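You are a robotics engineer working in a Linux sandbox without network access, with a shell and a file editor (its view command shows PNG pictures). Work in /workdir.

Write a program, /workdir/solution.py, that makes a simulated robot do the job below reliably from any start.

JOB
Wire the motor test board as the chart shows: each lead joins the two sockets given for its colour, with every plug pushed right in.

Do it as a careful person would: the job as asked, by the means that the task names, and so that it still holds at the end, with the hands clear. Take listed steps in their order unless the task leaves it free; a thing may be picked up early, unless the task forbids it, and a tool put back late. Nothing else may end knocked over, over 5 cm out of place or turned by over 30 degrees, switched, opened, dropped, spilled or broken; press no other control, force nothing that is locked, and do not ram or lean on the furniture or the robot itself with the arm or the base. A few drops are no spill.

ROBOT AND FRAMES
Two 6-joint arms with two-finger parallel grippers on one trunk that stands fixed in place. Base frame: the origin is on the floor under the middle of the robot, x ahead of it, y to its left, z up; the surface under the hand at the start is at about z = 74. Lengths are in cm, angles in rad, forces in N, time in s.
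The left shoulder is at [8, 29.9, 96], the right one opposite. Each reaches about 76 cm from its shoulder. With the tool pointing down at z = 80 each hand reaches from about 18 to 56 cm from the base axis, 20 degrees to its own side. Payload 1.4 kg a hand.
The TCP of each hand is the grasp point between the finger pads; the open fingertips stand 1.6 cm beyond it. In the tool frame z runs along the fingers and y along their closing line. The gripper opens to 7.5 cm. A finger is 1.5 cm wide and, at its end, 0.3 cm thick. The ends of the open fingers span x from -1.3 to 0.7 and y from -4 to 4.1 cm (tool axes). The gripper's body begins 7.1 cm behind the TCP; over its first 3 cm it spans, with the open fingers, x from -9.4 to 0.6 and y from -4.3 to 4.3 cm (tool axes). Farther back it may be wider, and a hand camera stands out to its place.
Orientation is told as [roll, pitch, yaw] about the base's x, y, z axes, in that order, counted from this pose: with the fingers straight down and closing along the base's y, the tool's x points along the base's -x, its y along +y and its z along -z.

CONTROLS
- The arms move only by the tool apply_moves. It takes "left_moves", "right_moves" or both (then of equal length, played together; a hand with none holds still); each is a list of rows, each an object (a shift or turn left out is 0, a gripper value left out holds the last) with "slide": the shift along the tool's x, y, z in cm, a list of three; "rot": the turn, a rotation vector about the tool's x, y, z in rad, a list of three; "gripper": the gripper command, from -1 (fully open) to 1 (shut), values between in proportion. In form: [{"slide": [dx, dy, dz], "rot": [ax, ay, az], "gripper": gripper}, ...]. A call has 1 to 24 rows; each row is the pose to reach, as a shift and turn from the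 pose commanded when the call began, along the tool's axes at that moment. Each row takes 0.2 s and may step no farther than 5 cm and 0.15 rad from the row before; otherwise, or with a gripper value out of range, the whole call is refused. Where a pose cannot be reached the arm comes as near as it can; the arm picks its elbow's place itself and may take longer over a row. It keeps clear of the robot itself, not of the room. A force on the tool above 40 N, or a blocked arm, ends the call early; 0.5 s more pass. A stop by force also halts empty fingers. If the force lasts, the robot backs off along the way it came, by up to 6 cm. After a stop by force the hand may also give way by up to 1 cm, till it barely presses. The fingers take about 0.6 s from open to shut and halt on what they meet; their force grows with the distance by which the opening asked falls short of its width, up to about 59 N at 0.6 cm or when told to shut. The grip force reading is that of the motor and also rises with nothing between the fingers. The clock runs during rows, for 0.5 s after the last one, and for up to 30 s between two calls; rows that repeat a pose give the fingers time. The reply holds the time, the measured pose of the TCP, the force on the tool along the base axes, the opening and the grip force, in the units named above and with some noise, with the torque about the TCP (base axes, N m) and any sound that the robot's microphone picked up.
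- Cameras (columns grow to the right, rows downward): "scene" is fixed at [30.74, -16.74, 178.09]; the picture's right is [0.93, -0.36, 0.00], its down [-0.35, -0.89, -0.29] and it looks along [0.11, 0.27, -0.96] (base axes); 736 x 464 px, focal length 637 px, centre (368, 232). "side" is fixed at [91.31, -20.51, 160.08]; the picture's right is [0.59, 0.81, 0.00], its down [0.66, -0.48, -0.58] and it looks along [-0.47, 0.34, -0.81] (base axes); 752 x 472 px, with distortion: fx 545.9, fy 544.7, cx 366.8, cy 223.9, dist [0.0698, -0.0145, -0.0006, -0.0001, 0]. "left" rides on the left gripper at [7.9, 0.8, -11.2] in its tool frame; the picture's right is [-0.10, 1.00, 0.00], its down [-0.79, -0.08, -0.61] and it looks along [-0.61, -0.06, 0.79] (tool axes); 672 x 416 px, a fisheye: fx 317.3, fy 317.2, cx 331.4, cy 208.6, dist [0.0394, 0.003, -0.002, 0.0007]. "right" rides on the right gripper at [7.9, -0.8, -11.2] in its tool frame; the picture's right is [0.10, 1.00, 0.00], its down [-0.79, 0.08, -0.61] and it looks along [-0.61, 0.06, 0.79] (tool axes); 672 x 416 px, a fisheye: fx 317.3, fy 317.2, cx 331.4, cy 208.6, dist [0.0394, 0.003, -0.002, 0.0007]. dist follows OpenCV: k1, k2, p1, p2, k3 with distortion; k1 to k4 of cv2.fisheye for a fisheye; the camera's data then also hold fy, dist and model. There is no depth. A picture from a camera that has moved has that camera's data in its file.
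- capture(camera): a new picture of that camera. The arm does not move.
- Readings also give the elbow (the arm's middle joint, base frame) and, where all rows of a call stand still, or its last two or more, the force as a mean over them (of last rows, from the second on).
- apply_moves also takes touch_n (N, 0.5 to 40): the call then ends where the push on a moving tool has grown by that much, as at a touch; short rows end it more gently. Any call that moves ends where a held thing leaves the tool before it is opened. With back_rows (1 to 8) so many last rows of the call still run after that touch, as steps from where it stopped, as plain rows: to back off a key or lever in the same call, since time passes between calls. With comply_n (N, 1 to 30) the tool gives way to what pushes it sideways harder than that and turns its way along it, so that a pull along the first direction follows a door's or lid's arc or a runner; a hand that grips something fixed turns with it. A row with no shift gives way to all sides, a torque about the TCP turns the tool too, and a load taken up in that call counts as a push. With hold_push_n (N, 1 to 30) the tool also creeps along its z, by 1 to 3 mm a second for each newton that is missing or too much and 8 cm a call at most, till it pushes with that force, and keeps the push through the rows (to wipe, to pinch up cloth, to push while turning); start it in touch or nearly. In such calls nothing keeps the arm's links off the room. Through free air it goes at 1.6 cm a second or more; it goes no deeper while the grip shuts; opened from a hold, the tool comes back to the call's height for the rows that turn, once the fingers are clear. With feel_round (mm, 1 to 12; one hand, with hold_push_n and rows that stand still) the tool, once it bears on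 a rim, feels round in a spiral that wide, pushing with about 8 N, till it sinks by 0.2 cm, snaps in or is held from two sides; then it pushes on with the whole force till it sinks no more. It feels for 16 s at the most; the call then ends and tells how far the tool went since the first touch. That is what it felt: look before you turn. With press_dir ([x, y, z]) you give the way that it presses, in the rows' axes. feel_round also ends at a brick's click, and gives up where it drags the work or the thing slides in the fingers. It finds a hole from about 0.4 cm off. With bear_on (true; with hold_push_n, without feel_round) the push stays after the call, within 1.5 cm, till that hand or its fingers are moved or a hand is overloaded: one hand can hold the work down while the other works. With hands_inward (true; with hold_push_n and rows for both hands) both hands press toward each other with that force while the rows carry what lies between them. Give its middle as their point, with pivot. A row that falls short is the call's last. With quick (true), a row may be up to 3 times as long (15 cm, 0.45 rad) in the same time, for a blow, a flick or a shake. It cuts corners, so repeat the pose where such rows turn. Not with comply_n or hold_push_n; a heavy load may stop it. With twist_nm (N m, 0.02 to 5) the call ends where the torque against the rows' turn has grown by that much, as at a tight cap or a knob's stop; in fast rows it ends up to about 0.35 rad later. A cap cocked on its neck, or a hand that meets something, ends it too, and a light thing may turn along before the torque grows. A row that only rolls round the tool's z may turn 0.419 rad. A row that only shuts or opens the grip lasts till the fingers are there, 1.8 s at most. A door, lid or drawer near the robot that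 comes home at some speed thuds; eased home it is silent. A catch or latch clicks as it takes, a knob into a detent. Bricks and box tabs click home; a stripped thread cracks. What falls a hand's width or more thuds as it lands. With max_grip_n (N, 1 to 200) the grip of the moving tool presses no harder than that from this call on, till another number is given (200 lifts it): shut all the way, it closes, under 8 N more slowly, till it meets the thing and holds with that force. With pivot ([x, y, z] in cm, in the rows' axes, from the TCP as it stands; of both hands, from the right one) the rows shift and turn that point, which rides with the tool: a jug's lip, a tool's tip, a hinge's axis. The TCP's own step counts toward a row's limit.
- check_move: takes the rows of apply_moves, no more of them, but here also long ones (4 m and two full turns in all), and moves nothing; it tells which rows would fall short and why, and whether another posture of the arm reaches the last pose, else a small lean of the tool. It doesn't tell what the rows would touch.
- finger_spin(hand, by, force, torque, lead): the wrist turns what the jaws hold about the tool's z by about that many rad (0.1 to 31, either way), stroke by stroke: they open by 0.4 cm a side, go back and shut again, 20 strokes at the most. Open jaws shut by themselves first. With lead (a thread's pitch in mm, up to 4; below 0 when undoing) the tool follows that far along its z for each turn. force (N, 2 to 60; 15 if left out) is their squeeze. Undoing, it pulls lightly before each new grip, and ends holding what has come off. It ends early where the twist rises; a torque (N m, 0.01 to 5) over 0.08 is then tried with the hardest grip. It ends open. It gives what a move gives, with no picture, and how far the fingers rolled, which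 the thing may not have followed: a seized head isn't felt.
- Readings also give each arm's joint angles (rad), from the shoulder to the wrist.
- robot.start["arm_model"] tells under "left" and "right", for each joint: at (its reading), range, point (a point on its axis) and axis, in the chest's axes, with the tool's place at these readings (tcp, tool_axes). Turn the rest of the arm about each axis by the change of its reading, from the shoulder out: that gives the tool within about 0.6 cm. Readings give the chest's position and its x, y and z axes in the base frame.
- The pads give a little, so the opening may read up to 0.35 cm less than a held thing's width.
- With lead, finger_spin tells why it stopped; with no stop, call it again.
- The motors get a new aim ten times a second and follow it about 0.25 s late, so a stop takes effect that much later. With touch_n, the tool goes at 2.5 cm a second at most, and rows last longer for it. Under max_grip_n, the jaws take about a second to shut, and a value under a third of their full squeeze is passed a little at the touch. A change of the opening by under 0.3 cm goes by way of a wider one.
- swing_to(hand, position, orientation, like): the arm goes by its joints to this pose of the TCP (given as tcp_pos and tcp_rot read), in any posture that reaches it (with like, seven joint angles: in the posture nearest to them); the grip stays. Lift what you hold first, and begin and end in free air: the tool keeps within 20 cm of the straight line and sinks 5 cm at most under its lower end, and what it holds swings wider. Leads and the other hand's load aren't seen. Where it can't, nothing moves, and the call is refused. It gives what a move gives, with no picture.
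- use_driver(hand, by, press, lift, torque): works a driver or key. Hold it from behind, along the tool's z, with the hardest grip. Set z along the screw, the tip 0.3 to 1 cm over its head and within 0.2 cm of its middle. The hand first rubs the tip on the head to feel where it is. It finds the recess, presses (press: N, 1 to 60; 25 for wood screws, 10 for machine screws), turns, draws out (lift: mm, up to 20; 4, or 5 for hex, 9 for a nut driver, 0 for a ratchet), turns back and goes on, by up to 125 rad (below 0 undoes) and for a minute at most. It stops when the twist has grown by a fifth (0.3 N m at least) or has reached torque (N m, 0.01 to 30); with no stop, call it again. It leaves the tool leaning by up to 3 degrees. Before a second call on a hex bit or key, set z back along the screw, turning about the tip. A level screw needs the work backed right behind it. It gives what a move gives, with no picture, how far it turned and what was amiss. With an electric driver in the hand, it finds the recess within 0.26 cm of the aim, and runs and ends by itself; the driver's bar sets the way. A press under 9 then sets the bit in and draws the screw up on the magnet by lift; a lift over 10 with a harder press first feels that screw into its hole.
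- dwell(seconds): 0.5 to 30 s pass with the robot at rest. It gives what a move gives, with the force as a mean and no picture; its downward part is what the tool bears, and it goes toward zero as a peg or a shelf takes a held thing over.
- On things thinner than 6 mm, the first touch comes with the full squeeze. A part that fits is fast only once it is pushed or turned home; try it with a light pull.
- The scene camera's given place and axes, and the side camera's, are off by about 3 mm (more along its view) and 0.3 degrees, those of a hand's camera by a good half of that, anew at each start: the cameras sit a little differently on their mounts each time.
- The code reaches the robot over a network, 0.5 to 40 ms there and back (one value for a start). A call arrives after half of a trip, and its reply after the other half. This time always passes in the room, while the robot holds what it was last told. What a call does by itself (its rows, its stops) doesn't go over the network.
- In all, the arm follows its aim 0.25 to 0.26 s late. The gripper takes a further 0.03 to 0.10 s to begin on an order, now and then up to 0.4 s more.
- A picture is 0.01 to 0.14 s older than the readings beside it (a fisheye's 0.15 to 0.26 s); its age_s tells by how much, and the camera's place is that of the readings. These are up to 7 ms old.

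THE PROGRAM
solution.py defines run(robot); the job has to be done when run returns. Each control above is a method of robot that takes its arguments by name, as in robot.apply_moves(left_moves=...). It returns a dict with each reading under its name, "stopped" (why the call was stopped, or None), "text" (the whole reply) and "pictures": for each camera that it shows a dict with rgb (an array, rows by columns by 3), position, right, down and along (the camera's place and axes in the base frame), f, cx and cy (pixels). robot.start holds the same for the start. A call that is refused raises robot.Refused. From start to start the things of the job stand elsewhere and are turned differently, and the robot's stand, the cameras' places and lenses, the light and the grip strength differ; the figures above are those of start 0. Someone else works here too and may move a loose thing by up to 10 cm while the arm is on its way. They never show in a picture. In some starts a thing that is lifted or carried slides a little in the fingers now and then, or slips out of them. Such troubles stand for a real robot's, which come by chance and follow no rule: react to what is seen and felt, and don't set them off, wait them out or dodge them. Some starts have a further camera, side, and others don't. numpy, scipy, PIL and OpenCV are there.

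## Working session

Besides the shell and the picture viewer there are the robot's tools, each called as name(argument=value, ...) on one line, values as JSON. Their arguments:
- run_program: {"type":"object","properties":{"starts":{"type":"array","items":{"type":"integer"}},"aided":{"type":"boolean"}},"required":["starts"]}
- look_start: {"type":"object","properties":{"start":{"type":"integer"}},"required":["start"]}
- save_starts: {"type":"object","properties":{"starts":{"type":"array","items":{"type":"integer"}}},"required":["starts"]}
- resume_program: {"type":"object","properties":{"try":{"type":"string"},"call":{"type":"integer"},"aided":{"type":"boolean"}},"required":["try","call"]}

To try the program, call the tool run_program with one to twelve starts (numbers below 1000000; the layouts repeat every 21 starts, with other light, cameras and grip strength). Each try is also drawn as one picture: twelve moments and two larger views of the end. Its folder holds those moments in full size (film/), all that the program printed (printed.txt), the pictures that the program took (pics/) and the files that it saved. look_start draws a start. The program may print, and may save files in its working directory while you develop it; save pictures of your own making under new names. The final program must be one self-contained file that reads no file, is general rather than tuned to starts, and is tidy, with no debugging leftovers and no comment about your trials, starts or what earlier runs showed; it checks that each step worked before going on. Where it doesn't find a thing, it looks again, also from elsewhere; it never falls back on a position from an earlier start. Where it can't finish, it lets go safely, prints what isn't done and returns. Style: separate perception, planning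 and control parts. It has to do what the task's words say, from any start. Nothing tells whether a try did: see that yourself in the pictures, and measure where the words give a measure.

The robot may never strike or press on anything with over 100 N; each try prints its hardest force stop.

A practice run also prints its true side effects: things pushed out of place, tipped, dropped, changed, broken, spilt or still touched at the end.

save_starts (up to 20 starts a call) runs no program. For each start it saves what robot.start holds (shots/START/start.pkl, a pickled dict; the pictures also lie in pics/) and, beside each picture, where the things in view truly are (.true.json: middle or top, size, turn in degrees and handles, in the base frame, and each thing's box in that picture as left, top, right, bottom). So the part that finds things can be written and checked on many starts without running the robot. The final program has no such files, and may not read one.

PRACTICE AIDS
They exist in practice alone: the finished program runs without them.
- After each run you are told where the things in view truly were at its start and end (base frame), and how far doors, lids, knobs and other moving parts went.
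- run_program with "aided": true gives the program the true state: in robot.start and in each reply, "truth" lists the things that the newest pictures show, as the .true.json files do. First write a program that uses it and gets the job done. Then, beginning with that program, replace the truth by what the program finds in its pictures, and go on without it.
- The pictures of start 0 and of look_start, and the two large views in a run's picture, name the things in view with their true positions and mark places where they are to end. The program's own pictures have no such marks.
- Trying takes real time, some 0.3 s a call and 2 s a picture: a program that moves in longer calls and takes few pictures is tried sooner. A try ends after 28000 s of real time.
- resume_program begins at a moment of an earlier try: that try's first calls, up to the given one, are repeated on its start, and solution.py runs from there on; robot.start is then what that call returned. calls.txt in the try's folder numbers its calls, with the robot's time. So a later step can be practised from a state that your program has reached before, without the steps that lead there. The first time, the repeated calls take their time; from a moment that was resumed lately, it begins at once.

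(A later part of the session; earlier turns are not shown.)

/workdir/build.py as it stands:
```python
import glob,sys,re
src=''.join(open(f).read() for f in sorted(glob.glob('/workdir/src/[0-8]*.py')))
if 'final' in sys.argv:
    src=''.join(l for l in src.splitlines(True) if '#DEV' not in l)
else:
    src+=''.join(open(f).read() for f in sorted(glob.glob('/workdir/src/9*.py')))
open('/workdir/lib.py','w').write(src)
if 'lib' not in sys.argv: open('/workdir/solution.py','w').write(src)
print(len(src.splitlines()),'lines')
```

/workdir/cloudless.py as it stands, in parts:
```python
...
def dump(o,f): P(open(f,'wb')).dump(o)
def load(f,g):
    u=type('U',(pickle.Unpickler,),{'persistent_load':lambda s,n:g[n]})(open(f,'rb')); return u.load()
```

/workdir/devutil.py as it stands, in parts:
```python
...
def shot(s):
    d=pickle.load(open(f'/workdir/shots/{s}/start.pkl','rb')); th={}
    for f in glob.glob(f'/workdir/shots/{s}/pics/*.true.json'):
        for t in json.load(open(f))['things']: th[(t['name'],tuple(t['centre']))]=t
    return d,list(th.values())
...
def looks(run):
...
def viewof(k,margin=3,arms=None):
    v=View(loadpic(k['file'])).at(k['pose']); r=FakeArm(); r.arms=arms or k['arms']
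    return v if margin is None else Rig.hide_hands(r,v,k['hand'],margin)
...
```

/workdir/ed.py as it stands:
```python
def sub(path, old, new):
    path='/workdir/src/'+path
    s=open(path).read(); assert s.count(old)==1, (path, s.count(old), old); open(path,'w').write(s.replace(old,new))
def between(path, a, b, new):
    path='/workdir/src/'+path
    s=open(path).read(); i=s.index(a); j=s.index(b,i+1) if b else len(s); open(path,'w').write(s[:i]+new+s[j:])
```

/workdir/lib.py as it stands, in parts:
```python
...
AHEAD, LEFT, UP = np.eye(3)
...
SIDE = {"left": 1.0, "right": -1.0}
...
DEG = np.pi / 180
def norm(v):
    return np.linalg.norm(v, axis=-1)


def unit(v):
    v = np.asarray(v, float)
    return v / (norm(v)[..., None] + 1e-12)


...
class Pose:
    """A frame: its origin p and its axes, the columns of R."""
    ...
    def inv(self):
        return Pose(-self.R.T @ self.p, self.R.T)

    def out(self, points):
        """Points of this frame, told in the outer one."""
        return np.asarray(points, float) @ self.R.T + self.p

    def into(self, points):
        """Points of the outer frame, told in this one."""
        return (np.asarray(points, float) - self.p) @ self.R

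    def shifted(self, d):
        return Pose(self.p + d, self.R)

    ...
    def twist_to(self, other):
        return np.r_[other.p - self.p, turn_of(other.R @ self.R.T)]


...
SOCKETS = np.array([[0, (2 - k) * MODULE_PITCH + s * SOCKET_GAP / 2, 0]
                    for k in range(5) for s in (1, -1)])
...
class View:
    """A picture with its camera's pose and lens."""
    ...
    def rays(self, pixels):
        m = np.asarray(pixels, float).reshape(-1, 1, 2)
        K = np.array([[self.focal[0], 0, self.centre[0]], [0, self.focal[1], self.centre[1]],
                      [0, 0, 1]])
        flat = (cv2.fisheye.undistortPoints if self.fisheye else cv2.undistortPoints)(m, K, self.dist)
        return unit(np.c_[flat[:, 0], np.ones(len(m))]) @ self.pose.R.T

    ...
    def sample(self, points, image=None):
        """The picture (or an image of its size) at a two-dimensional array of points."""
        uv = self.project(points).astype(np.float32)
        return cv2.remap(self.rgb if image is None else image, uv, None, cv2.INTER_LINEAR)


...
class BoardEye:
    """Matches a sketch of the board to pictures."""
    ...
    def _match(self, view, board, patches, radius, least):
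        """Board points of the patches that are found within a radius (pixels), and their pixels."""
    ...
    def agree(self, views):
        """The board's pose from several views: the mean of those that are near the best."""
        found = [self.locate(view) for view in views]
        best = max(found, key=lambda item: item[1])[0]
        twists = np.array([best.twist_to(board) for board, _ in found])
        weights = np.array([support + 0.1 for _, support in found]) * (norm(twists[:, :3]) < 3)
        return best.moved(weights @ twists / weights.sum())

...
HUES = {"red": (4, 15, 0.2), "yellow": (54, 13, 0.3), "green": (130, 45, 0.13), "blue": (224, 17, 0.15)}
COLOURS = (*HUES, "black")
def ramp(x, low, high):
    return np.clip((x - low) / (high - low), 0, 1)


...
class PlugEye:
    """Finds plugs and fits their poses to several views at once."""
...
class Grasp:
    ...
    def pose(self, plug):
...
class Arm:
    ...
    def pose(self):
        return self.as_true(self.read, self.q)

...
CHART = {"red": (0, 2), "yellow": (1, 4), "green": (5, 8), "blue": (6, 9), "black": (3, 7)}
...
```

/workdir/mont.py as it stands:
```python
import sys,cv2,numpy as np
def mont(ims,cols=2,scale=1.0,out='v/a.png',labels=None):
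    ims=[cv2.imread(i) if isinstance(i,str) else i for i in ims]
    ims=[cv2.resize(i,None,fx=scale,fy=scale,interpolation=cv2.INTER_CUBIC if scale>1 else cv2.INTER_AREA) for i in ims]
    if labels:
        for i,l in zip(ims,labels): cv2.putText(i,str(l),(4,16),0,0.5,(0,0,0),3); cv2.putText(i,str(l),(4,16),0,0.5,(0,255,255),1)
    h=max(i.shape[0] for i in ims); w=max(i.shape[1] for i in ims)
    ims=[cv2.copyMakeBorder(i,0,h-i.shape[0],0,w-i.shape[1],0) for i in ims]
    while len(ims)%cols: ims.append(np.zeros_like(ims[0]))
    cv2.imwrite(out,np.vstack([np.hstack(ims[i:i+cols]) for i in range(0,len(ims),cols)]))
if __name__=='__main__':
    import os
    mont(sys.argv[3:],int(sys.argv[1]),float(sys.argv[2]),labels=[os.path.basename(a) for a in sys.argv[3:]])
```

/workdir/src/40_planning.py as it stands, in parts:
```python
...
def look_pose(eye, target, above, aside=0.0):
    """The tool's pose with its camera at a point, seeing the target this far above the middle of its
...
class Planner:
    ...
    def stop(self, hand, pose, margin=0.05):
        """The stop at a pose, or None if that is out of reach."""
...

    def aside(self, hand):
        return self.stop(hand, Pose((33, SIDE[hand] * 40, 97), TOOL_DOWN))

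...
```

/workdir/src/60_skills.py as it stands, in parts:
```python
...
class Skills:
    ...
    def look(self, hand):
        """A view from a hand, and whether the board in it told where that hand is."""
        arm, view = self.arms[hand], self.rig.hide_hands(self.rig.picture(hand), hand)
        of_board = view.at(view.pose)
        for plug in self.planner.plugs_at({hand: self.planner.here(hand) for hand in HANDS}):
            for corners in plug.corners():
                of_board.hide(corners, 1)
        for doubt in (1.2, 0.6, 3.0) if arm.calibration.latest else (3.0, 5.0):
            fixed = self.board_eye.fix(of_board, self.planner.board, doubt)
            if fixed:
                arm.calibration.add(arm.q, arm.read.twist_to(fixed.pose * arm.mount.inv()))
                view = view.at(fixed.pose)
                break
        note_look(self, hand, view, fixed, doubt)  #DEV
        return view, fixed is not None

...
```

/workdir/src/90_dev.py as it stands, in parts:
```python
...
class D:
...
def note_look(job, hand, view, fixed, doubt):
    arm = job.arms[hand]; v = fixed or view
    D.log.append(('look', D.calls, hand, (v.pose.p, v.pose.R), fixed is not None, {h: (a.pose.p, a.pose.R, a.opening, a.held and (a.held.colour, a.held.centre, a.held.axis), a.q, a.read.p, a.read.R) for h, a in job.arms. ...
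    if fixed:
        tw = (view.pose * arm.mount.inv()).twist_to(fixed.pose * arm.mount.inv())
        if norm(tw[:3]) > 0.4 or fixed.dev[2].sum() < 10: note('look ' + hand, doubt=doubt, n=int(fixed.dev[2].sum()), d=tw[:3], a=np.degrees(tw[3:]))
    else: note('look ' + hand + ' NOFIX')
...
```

View /workdir/v/a.png

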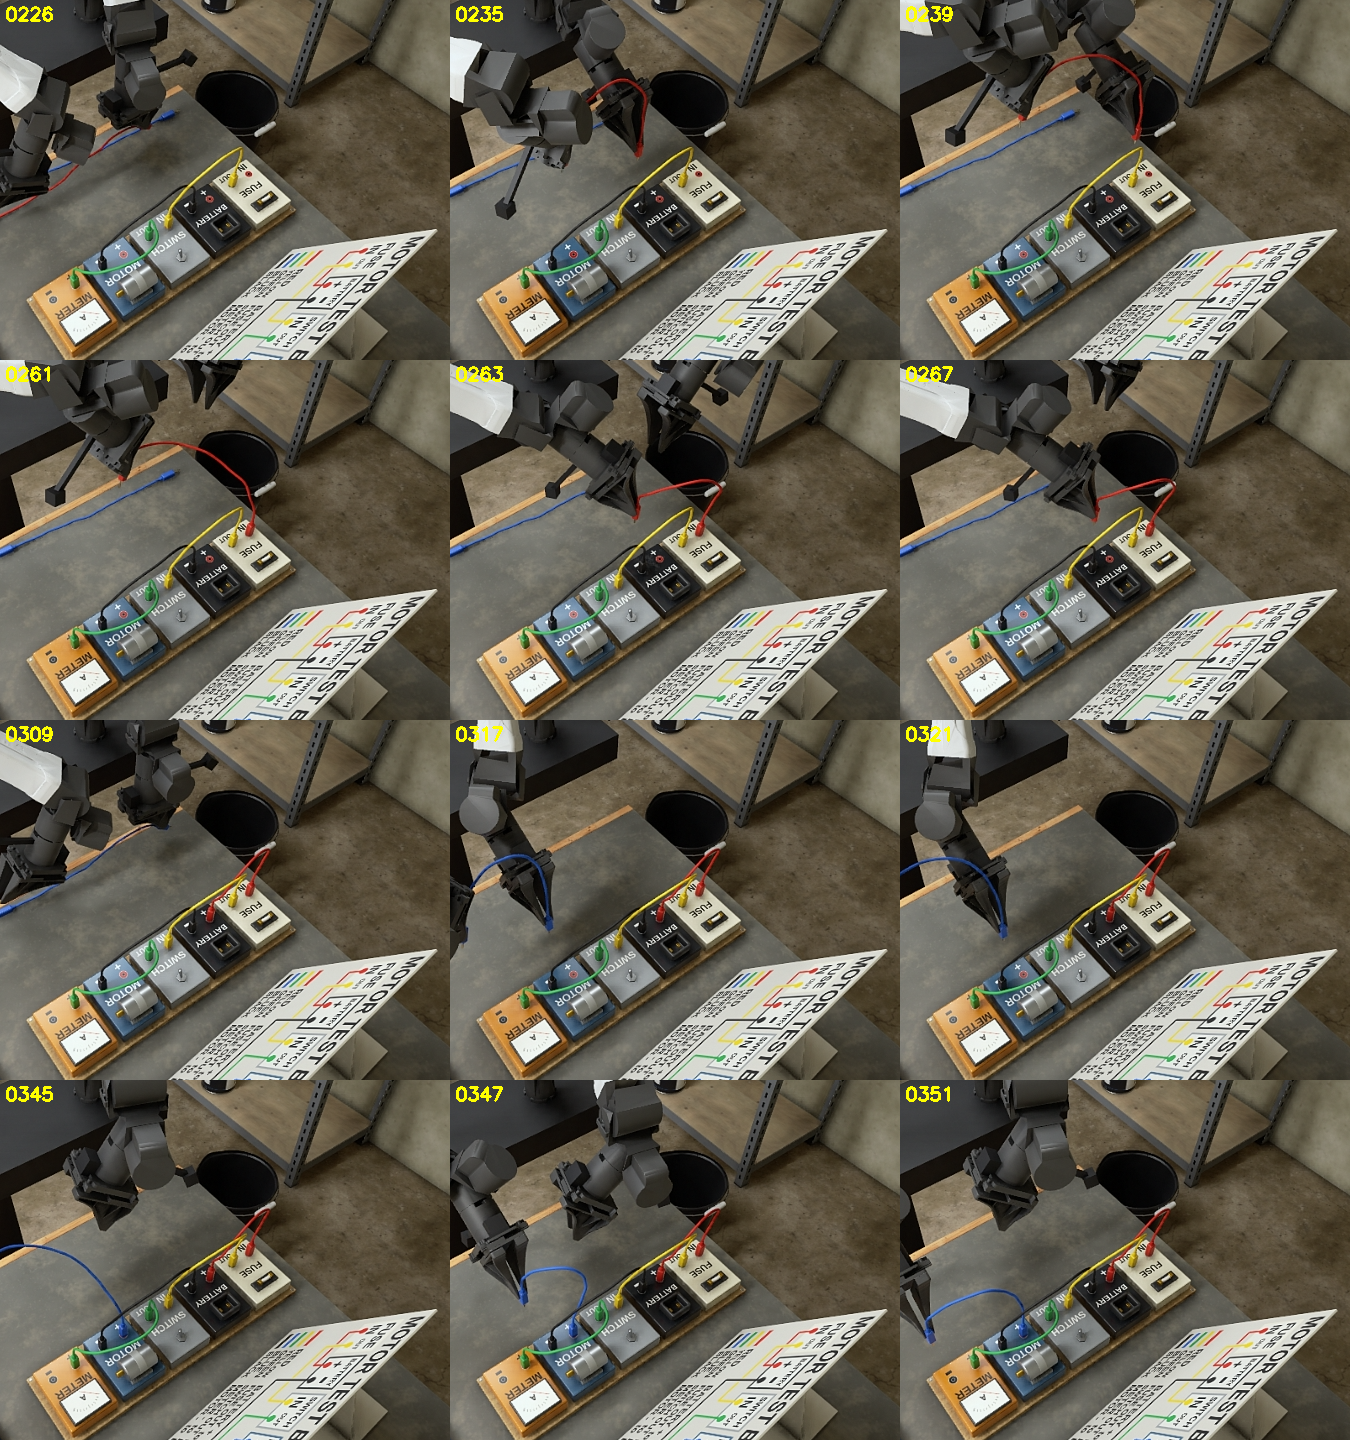

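```bash
cd /workdir; cat > /tmp/c2.py <<'EOF'
import sys; sys.path.insert(0,'/workdir')
from devutil import *
L,K=looks('019'); ims=[]
for n in (27,52):
    k=K[n]; im=cv2.resize(cv2.imread(k['file']),None,fx=2,fy=2,interpolation=cv2.INTER_CUBIC); ims.append(im[:640]); print(n,k['board'].into(k['pose'].p))
cv2.imwrite('/workdir/v/a.png',np.vstack(ims))
EOF
python3 /tmp/c2.py; python3 - <<'EOF'
import sys; sys.path.insert(0,'/workdir')
from mont import mont
import cv2,numpy as np
ims=[cv2.resize(cv2.imread(f'/workdir/shots/{s}/pics/000_scene.png'),None,fx=.6,fy=.6,interpolation=cv2.INTER_AREA) for s in (0,1,2,3,5,7,11,13,15)]
h=min(i.shape[0] for i in ims); w=min(i.shape[1] for i in ims); ims=[cv2.resize(i,(w,h)) for i in ims]
cv2.imwrite('/workdir/v/b.png',np.vstack([np.hstack(ims[i:i+3]) for i in (0,3,6)]))
EOF
```

```text
27 [-21.706  -1.01    6.868]
52 [-21.342 -18.177   6.649]
```

View /workdir/v/a.png

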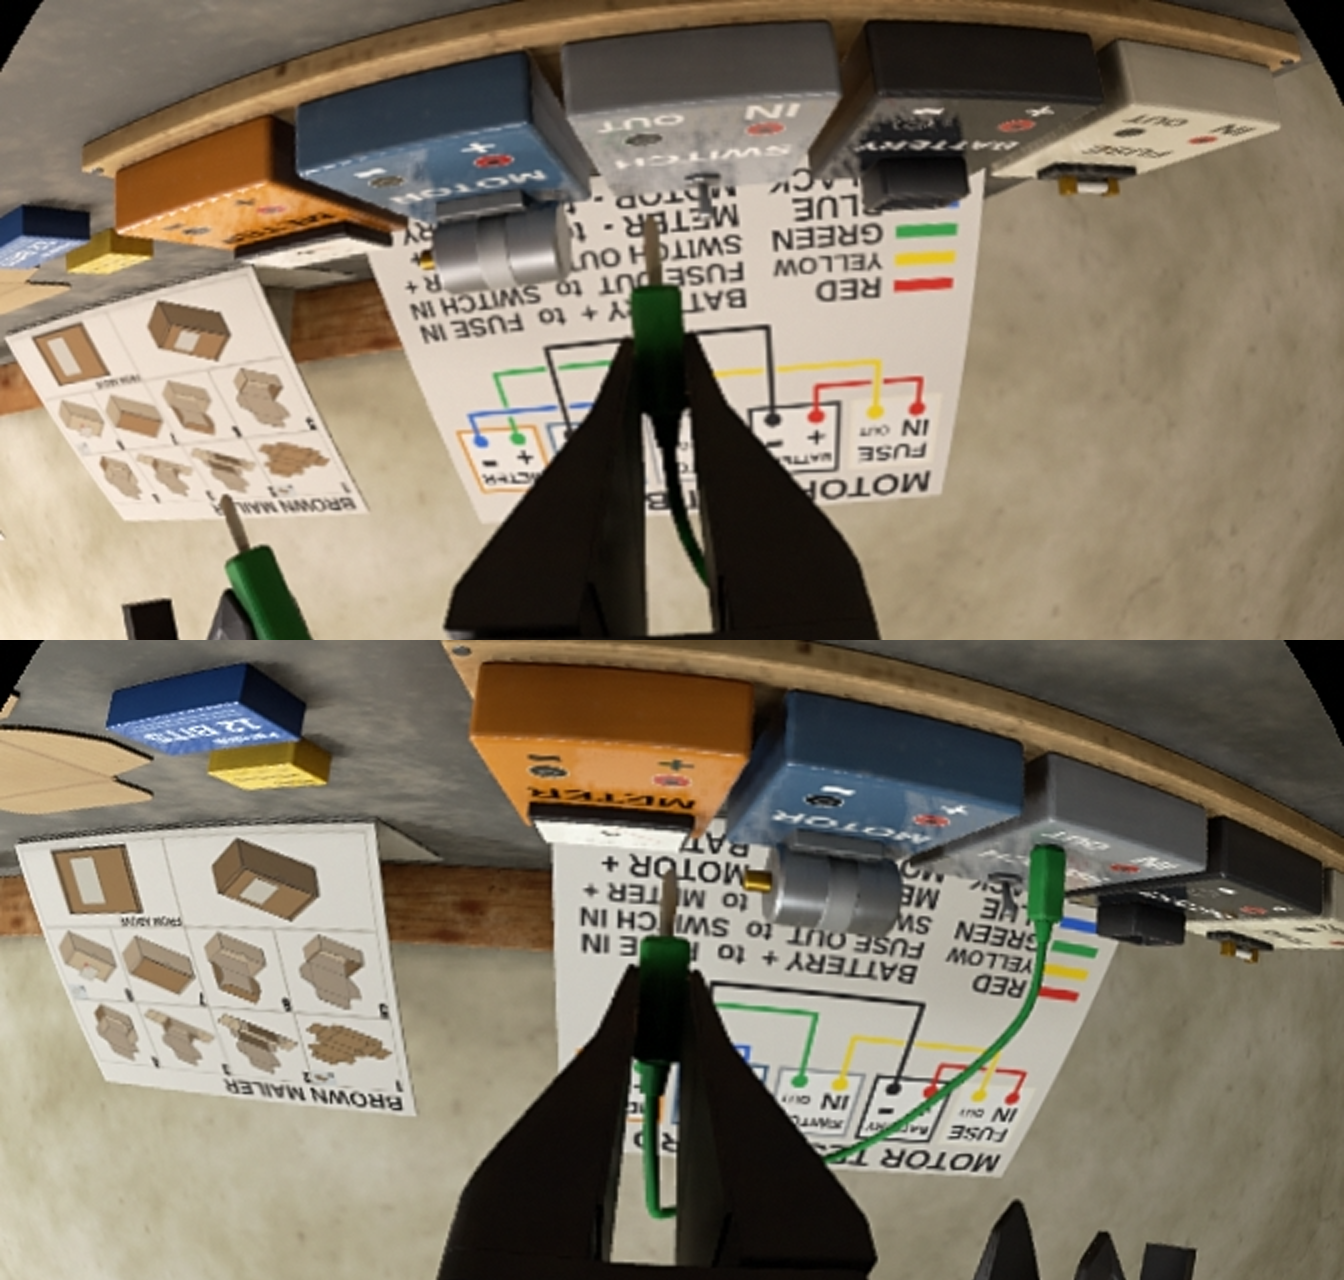

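View /workdir/v/b.png

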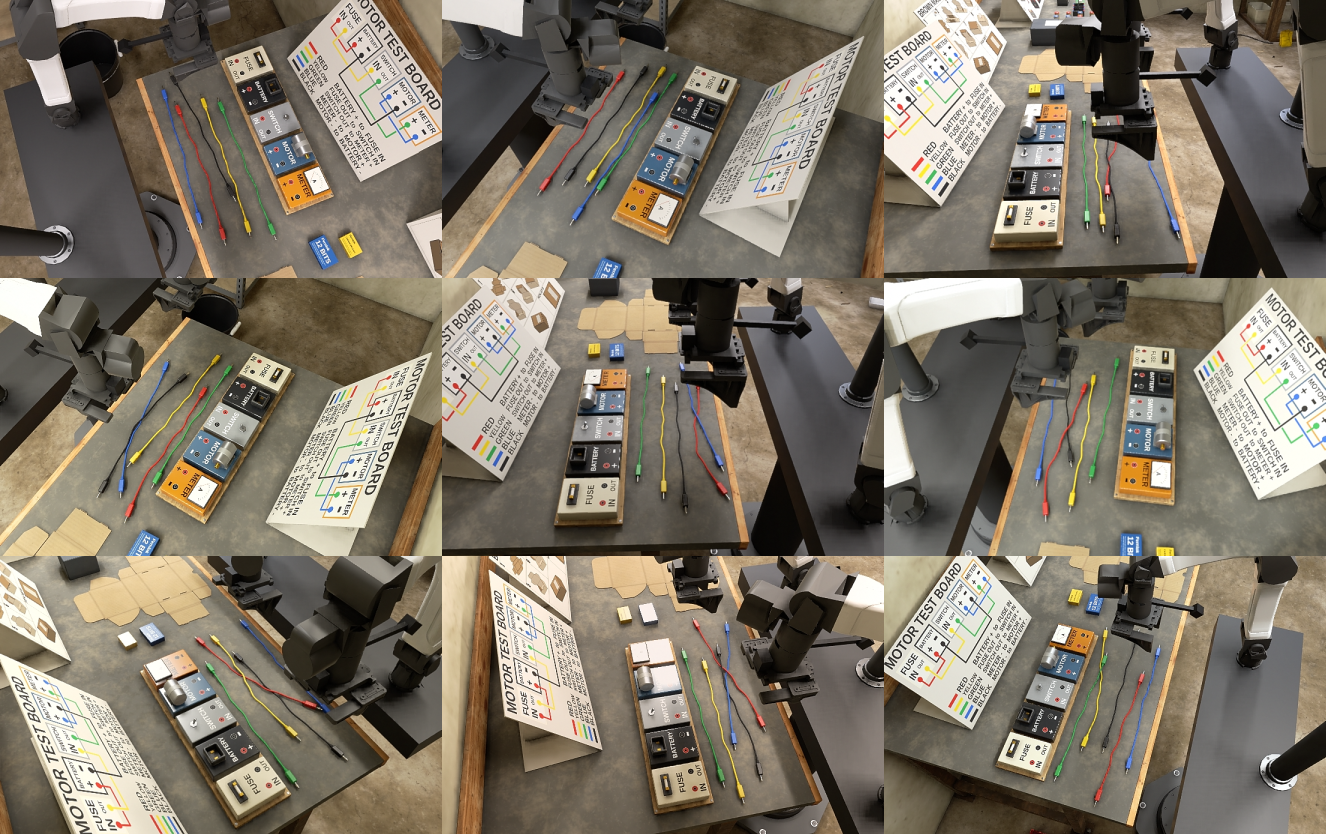

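```bash
cd /workdir; cat > /tmp/c3.py <<'EOF'
import sys; sys.path.insert(0,'/workdir')
from devutil import *
L,K=looks('019'); a,b=viewof(K[27],None),viewof(K[52],None); B=K[27]['board']
def tri(p,q):
    A=np.zeros((3,3)); y=np.zeros(3)
    for v,u in ((a,p),(b,q)):
        r=v.rays(np.array(u)/2-.25)[0]; M=np.eye(3)-np.outer(r,r); A+=M; y+=M@v.pose.p
    return B.into(np.linalg.solve(A,y))
for n,p,q in (('d0',(917,408),(1013,458)),('d1',(875,411),(978,455)),('d2',(816,415),(931,452)),('d3',(772,419),(893,449)),('red',(923,285),(1058,354)),('green',(926,231),(1075,310)),('blk corner',(768,328),(921,364)),('blk2',(547,348),(712,345))): print(n,tri(p,q))
for u in ((517,438),(480,441),(917,408)):
    r=a.rays(np.array(u)/2-.25)[0]; o=B.into(a.pose.p); x=tri((816,415),(931,452))[0]; print(o+r*(x-o[0])/r[0])
EOF
python3 /tmp/c3.py
```

```text
d0 [24.974 15.449 13.979]
d1 [25.752 12.279 14.035]
d2 [25.721  7.61  13.985]
d3 [26.088  4.258 14.025]
red [19.485 14.494  4.926]
green [17.846 14.436  1.552]
blk corner [22.618  4.101  7.006]
blk2 [ 23.552 -11.767   7.045]
[ 25.721 -15.493  13.675]
[ 25.721 -18.584  13.662]
[25.721 15.716 14.075]
```

```bash
cd /workdir; cat > src/25_chart.py <<'EOF'


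# ----------------------------------------------------------------------------------------------
# Perception: the chart
# ----------------------------------------------------------------------------------------------

class ChartEye:
    """Reads the chart's diagram. In it a row of dots stands for the sockets, pair by pair as on the
    board, and each dot has the colour of the lead that goes there."""

    MIDDLE, TILT = np.array([25.7, 0, 14.0]), 32 * DEG  # roughly, of the row on its easel; board frame
    STEP = 0.15  # cm a pixel, of the chart's flat picture

    def read(self, view, board):
        """For each colour its two sockets, the left one first; or None."""
        ink = self._ink(view, board)
        dots = self._dots(ink)
        for first, last in itertools.permutations(dots, 2):
            row = self._row(dots, first, last)
            colours = [self._colour(ink[v - 1:v + 2, u - 1:u + 2].mean((0, 1))) for v, u in row]
            if all(colours.count(colour) == 2 for colour in COLOURS):
                return {colour: tuple(i for i, c in enumerate(colours) if c == colour) for colour in COLOURS}
        return None

    def _ink(self, view, board):
        """The chart laid flat: the logarithm of the paper over each pixel."""
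        down, right = np.meshgrid(np.arange(-14, 14, self.STEP), np.arange(-36, 36, self.STEP), indexing="ij")
        slope = np.sin(self.TILT) * AHEAD + np.cos(self.TILT) * UP
        flat = view.sample(board.out(self.MIDDLE - down[..., None] * slope - right[..., None] * LEFT))
        level = cv2.GaussianBlur(np.log(flat.astype(np.float32) + 10), (0, 0), 0.7)
        return cv2.blur(cv2.dilate(level, np.ones((21, 21))), (15, 15)) - level

    def _dots(self, ink):
        """Rows and columns of the round spots of ink that have paper nearly all round them."""
        radius = np.hypot(*np.mgrid[-9:10, -9:10]) * self.STEP
        ring = ((radius > 0.85) & (radius < 1.25)).astype(np.float32)
        strength = ink.max(axis=2)
        marked = ramp(strength / (cv2.dilate(strength, np.ones((9, 9))) + 0.3), 0.25, 0.6)
        score = cv2.erode(marked, (radius < 0.35).astype(np.uint8)) - 1.5 * cv2.filter2D(marked, -1, ring / ring.sum())
        score = cv2.GaussianBlur(score, (0, 0), 1.0)
        score[[0, -1]] = score[:, [0, -1]] = 0
        return np.argwhere((score > 0.15) & (score == cv2.dilate(score, np.ones((11, 11)))))

    def _row(self, dots, first, last):
        """The dots from one to another on its right, if they are ten and stand in pairs."""
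        if last[1] - first[1] < 22 / self.STEP:
            return []
        way = unit(last - first)
        along, off = (dots - first) @ way, (dots - first) @ (way[1], -way[0])
        inside = np.flatnonzero((np.abs(off) < 0.5 / self.STEP) & (along > -1) & (along < norm(last - first) + 1))
        inside = inside[np.argsort(along[inside])]
        gaps = np.diff(along[inside])
        paired = len(inside) == 10 and gaps[::2].max() < gaps[1::2].min() and gaps.max() < 2 * gaps.min()
        return dots[inside] if paired else []

    @staticmethod
    def _colour(ink):
        hue, saturation, _ = cv2.cvtColor(np.exp(-ink).astype(np.float32)[None, None], cv2.COLOR_RGB2HSV)[0, 0]
        if saturation < 0.35 or ink.min() > 1.1:
            return "black"
        return min(HUES, key=lambda colour: abs((hue - HUES[colour][0] + 180) % 360 - 180))
EOF
python3 - <<'EOF'
from ed import *
sub('40_planning.py','''    def aside(self, hand):''','''    def before_chart(self, hand, aside, height):
        """Over the board, with the chart's diagram in clear view."""
        poses = (look_pose(self.board.out((-back, SIDE[hand] * aside, height)), self.board.out(ChartEye.MIDDLE), 19 * DEG)
                 for back in (10, 14, 18))
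        return next(filter(None, (self.stop(hand, pose) for pose in poses)), None)

    def aside(self, hand):''')
sub('90_dev.py','''tw = (view.pose * arm.mount.inv()).twist_to(fixed.pose * arm.mount.inv())''','''tw = (view * arm.mount.inv()).twist_to(fixed.pose * arm.mount.inv())''')
sub('90_dev.py','''v = fixed or view
    D.log.append(('look', D.calls, hand, (v.pose.p, v.pose.R)''','''v = fixed.pose if fixed else view
    D.log.append(('look', D.calls, hand, (v.p, v.R)''')
sub('60_skills.py','note_look(self, hand, view, fixed, doubt)','note_look(self, hand, of_board.pose, fixed, doubt)')
EOF
python3 build.py lib; cat > /tmp/c4.py <<'EOF'
import sys; sys.path.insert(0,'/workdir')
from devutil import *
E=ChartEye(); ims=[]
for s in range(40):
    d,_=shot(s); v=View(d['pictures']['scene']); b=BoardEye().agree([View(d['pictures'][c]) for c in ('scene','side')]) if s<21 else Bs[s-21]
    if s==0: Bs=[]
    Bs.append(b); t=time.time(); r=E.read(v,b); ink=E._ink(v,b); dots=E._dots(ink)
    print(s,len(dots),r==CHART if r else None,end=' | ')
    if s in (1,3,13,15,22,24):
        im=(np.exp(-ink).clip(0,1)[...,::-1]*255).astype(np.uint8).copy()
        for y,x in dots: cv2.circle(im,(int(x),int(y)),7,(255,0,255),1)
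        ims.append(im)
pickle.dump([b.p for b in Bs[:21]],open('/workdir/v/boards.pkl','wb'))
cv2.imwrite('/workdir/v/a.png',cv2.resize(np.vstack([np.hstack(ims[i:i+2]) for i in (0,2,4)]),None,fx=1.4,fy=1.4))
EOF
python3 /tmp/c4.py
```

```text
1977 lines
0 17 True | 1 16 True | 2 19 None | 3 13 True | 4 17 None | 5 22 None | 6 21 True | 7 16 None | 8 13 None | 9 15 True | 10 11 None | 11 17 None | 12 11 None | 13 13 None | 14 11 None | 15 21 True | 16 28 None | 17 22 None | 18 16 True | 19 25 None | 20 19 None | 21 22 True | 22 27 True | 23 12 None | 24 19 None | 25 8 None | 26 19 True | 27 6 None | 28 14 None | 29 17 True | 30 17 True | 31 17 True | 32 16 None | 33 21 None | 34 8 None | 35 17 True | 36 23 None | 37 21 None | 38 20 None | 39 25 True | 
```

View /workdir/v/a.png

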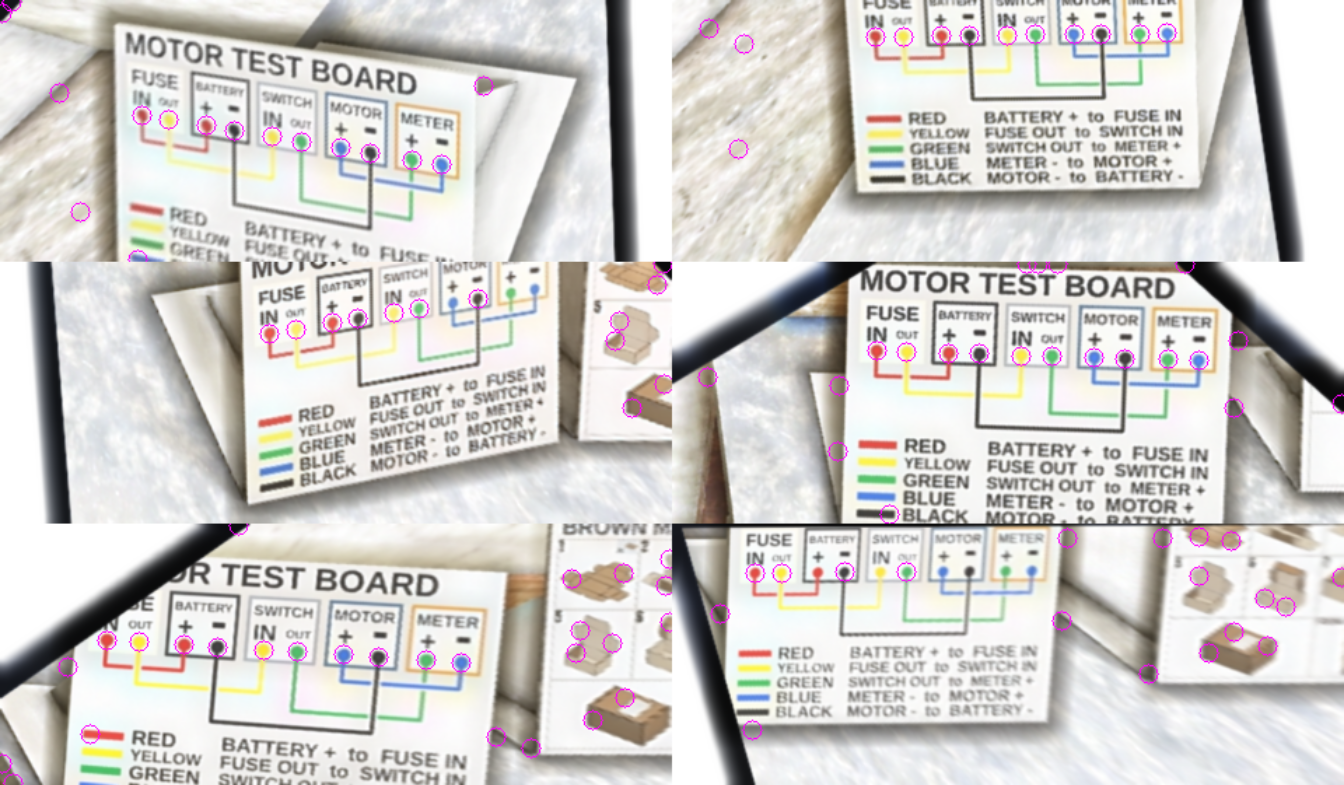

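```bash
cd /workdir; python3 - <<'EOF'
from ed import *
between('25_chart.py','''        ink = self._ink(view, board)''','''        slope = ''','''        for farther in (0, 6, -5, 13, 22):
            ink = self._ink(view, board.shifted(farther * unit(board.out(self.MIDDLE) - view.pose.p)))
            dots = self._dots(ink)
            for first, last in itertools.permutations(dots, 2):
                row = self._row(dots, first, last)
                colours = [self._colour(ink[v - 1:v + 2, u - 1:u + 2].mean((0, 1))) for v, u in row]
                if all(colours.count(colour) == 2 for colour in COLOURS):
                    return {colour: tuple(i for i, c in enumerate(colours) if c == colour) for colour in COLOURS}
        return None

    def _ink(self, view, board):
        """The chart laid flat: the logarithm of the paper over each pixel."""
        down, right = np.meshgrid(np.arange(-20, 20, self.STEP), np.arange(-40, 40, self.STEP), indexing="ij")
''')
EOF
python3 build.py lib; cat > /tmp/c4.py <<'EOF'
import sys; sys.path.insert(0,'/workdir')
from devutil import *
E=ChartEye(); ims=[]; Bs=pickle.load(open('/workdir/v/boards.pkl','rb')); print(np.round(Bs,1)[:,:2].tolist())
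for s in range(40):
    d,_=shot(s); v=View(d['pictures']['scene']); b=Pose(Bs[s%21],np.eye(3)); t=time.time(); r=E.read(v,b); t=time.time()-t
    print(s,r==CHART if r else None,'%.1f'%t,end=' | ')
    if not r:
        ink=E._ink(v,b); dots=E._dots(ink); im=(np.exp(-ink).clip(0,1)[...,::-1]*255).astype(np.uint8).copy()
        for y,x in dots: cv2.circle(im,(int(x),int(y)),7,(255,0,255),1)
        ims.append(im)
while len(ims)%4: ims.append(0*ims[0])
cv2.imwrite('/workdir/v/a.png',cv2.resize(np.vstack([np.hstack(ims[i:i+4]) for i in range(0,len(ims),4)]),None,fx=.62,fy=.62,interpolation=cv2.INTER_AREA))
EOF
python3 /tmp/c4.py
```

```text
1978 lines
[[54.6, 11.3], [49.1, 0.8], [54.4, 0.9], [54.3, -3.1], [49.4, 6.5], [54.8, 1.4], [49.8, -2.4], [48.9, 6.6], [44.3, 6.2], [49.4, 1.9], [54.5, 11.1], [44.2, 11.9], [44.5, 11.9], [44.2, -3.4], [54.4, -3.6], [54.4, -8.5], [49.3, 11.8], [54.1, 1.6], [50.0, 5.9], [49.5, 1.1], [44.7, 11.4]]
0 True 0.0 | 1 True 0.0 | 2 None 0.2 | 3 True 0.0 | 4 None 0.2 | 5 None 0.2 | 6 True 0.0 | 7 None 0.2 | 8 None 0.2 | 9 True 0.0 | 10 None 0.1 | 11 True 0.1 | 12 True 0.0 | 13 True 0.1 | 14 None 0.2 | 15 True 0.0 | 16 None 0.2 | 17 None 0.2 | 18 True 0.0 | 19 True 0.0 | 20 None 0.2 | 21 True 0.1 | 22 True 0.0 | 23 None 0.2 | 24 True 0.1 | 25 None 0.2 | 26 True 0.0 | 27 True 0.2 | 28 None 0.2 | 29 True 0.0 | 30 True 0.0 | 31 True 0.0 | 32 True 0.1 | 33 None 0.2 | 34 None 0.2 | 35 True 0.0 | 36 None 0.2 | 37 None 0.2 | 38 True 0.2 | 39 True 0.0 | 
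```

View /workdir/v/a.png

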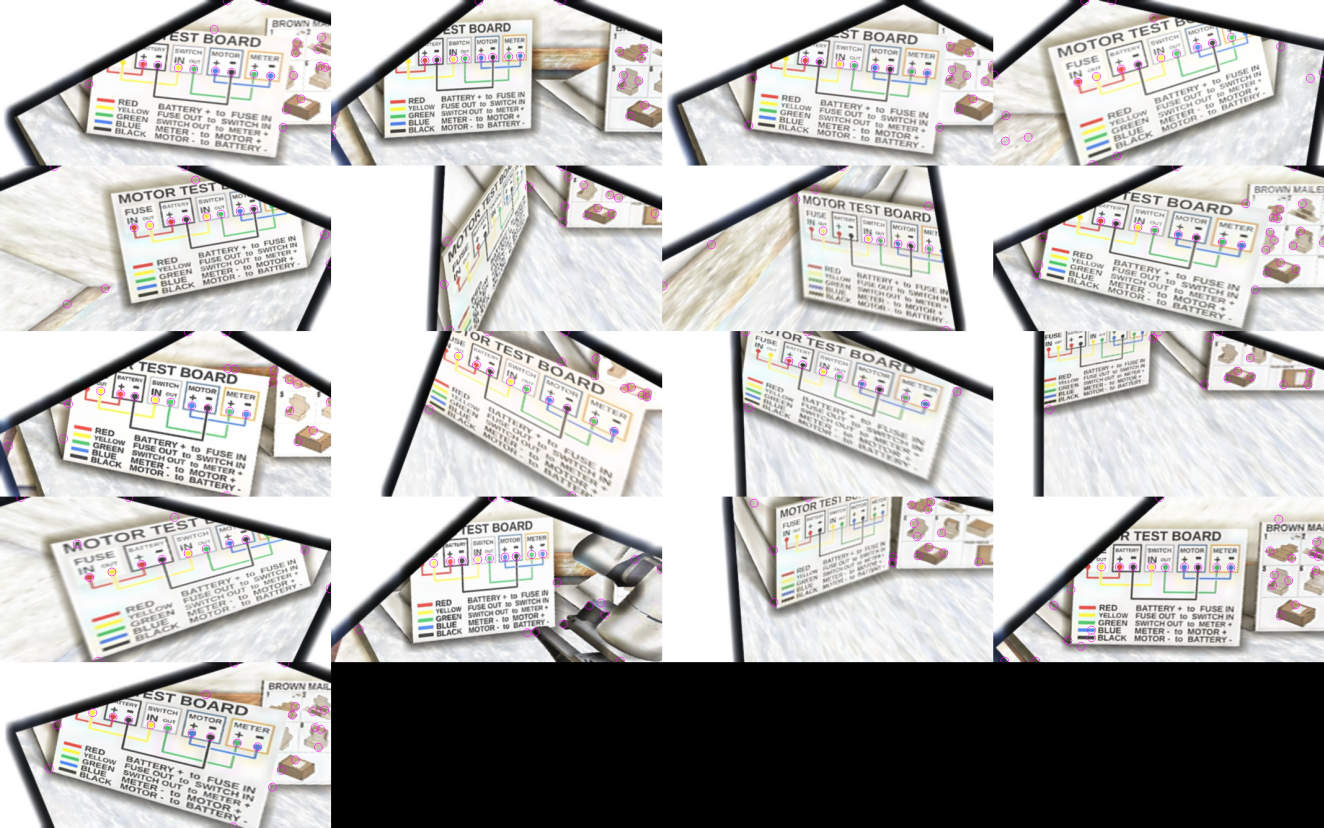

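```bash
cd /workdir; grep ' push ' runs/019_start0/notes.txt | sed 's/truth=//; s/heard=//' | awk -F'[][ ]' '($2>=271 && $2<=277) || ($2>=428 && $2<=434)' | cut -c1-170; cat > /tmp/s1.py <<'EOF'
import sys; sys.path.insert(0,'/workdir')
from devutil import *
L,K=looks('019'); E=BoardEye(); PE=PlugEye()
for n in (5,8,9,10,11,76,77,78,79,147,148,149,150,216,217,218,219,373,374,375,376):
    if n not in K: continue
    k=K[n]; v=viewof(k); o=''
    for i in range(10):
        s=max([0]+[l for l in (.5,.6,.7,.8,.9) if len(E._match(v,k['board'],[(0,SOCKETS[i,1],.9,.9)],2,l)[0])])
        vis=not v.sample(k['board'].out(SOCKETS[i])[None,None],v.hidden.astype(np.uint8)).any()
        o+=f" {'*' if i in k['seated'] else ' '}{s:.1f}{'' if vis else 'h'}".ljust(6)
    print(n,k['hand'][0],k['fixed'],o)
EOF
python3 /tmp/s1.py
```

```text
[271 t369 r891] push F=[-2.8 -0.1  1.5] felt=[-1.9  0.1  1.5] tip=[-0.03 -0.09 -1.63] rot=[0.  0.1 0. ]  ([54.5, 32.8, 79.1], 1)
[272 t370 r895] push F=[ 6.1  0.2 -7.4] felt=[ 5.8  0.5 -7.4] tip=[-0.08 -0.04 -1.55] rot=[0.  0.2 0.1]  ([54.5, 32.8, 79.1], 1)
[273 t372 r901] push F=[ 1.3  0.  -6. ] felt=[ 1.8 -0.1 -6. ] tip=[-0.12  0.08 -1.08] rot=[-0.   0.4  0. ]  ([54.5, 32.8, 79.7], 0)
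[274 t374 r906] push F=[-5.2 -0.2 -1.1] felt=[-5.1  0.2 -1.1] tip=[-0.16  0.08 -0.56] rot=[ 0.1 -0.2  0.1]  ([54.5, 32.8, 80.3], 1)
[275 t375 r909] push F=[-0.6  0.1 -1.6] felt=[-0.7 -0.2 -1.6] tip=[1.13 0.14 1.1 ] rot=[ 0.4 -3.9 -0. ]  ([55.5, 32.9, 81.9], 4)
[428 t581 r1514] push F=[ 0.4 -0.2 -0.1] felt=[ 0.9 -0.2 -0.1] tip=[ 0.04 -0.13 -1.56] rot=[-0.  -0.1 -0. ]  ([54.5, 32.8, 79.2], 1)
[429 t582 r1519] push F=[ 7.7  0.2 -7.8] felt=[ 6.4  0.1 -7.8] tip=[-0.04 -0.2  -1.39] rot=[-0.1 -0.1 -0.1]  ([54.5, 32.8, 79.3], 1)
[430 t584 r1523] push F=[-1.9  0.  -3.7] felt=[-2.5  0.3 -3.7] tip=[-0.23 -0.21 -1.02] rot=[ 0.2  0.1 -0.1]  ([54.5, 32.8, 79.9], 1)
[431 t585 r1526] push F=[-3.8  0.1 -2.8] felt=[-2.8  0.  -2.8] tip=[-0.17 -0.3  -0.62] rot=[ 0.4  0.1 -0. ]  ([54.5, 32.8, 80.3], 1)
[432 t586 r1530] push F=[-0.4 -0.  -1.5] felt=[-0.5  0.3 -1.5] tip=[ 0.96 -0.19  1.  ] rot=[ 0.3 -3.2  0.2]  ([55.4, 32.8, 81.8], 4)
5 r True   0.9   0.9   0.9   0.0   0.9   0.9   0.9   0.8   0.9   0.9 
8 r True   0.9   0.9   0.9   0.5   0.0h  0.0h  0.0h  0.8   0.0h  0.0h
10 l True   0.9   0.9   0.9   0.6   0.9   0.9   0.9   0.9   0.9   0.9 
11 r True   0.9   0.9   0.9   0.5   0.9   0.9   0.9   0.8   0.8   0.9 
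76 r True   0.9   0.9   0.8   0.5   0.0h *0.0h  0.0h  0.8  *0.0h  0.0h
78 l True   0.9   0.9   0.9   0.6   0.9  *0.6   0.9   0.9  *0.0   0.9 
79 r True   0.9   0.9   0.9   0.0   0.9  *0.6   0.9   0.8  *0.5   0.9 
147 r True   0.9  *0.5   0.9   0.5  *0.0h *0.0h  0.0h  0.7  *0.0h  0.0h
149 l True   0.9  *0.6   0.9   0.6  *0.0  *0.6   0.9   0.9  *0.0   0.9 
150 r True   0.9  *0.5   0.9   0.0  *0.0  *0.6   0.9   0.8  *0.5   0.9 
216 r True   0.9  *0.6   0.9  *0.5  *0.0h *0.0h  0.0h *0.6  *0.0h  0.0h
218 l True   0.9  *0.6   0.9  *0.0  *0.0  *0.6   0.9  *0.5  *0.0   0.9 
219 r True   0.9  *0.5   0.9  *0.5  *0.0  *0.6   0.9  *0.6  *0.5   0.9 
373 r True   0.9  *0.6   0.9  *0.5  *0.0h *0.0h *0.0h *0.6  *0.0h *0.0h
375 l True   0.9  *0.6   0.9  *0.5  *0.0  *0.6  *0.0  *0.6  *0.0  *0.6 
376 r True   0.9  *0.5   0.8  *0.5  *0.0  *0.6  *0.0  *0.6  *0.0  *0.6 
```

```bash
cd /workdir; ls; wc -l src/*; cat build.py; cat opt.json
```

```text
__pycache__
build.py
calls.py
cloudless.py
dev.py
devbot.py
devutil.py
ed.py
lastpics.py
lib.py
lk.py
mont.py
nt.sh
old
opt.json
parts
pics
pushes.py
resume.txt
runs
shots
solution.py
src
start0
stiff.py
tab.py
tmpl.png
v
   161 src/10_geometry.py
    80 src/20_view.py
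   155 src/21_board.py
   205 src/22_plugs.py
    96 src/23_outline.py
   116 src/24_leads.py
    62 src/25_chart.py
   119 src/30_kinematics.py
   340 src/40_planning.py
   200 src/50_control.py
   265 src/60_skills.py
   101 src/70_job.py
    78 src/90_dev.py
  1978 total
import glob,sys,re
src=''.join(open(f).read() for f in sorted(glob.glob('/workdir/src/[0-8]*.py')))
if 'final' in sys.argv:
    src=''.join(l for l in src.splitlines(True) if '#DEV' not in l)
else:
    src+=''.join(open(f).read() for f in sorted(glob.glob('/workdir/src/9*.py')))
open('/workdir/lib.py','w').write(src)
if 'lib' not in sys.argv: open('/workdir/solution.py','w').write(src)
print(len(src.splitlines()),'lines')
{"film":"side","limit":900}
```

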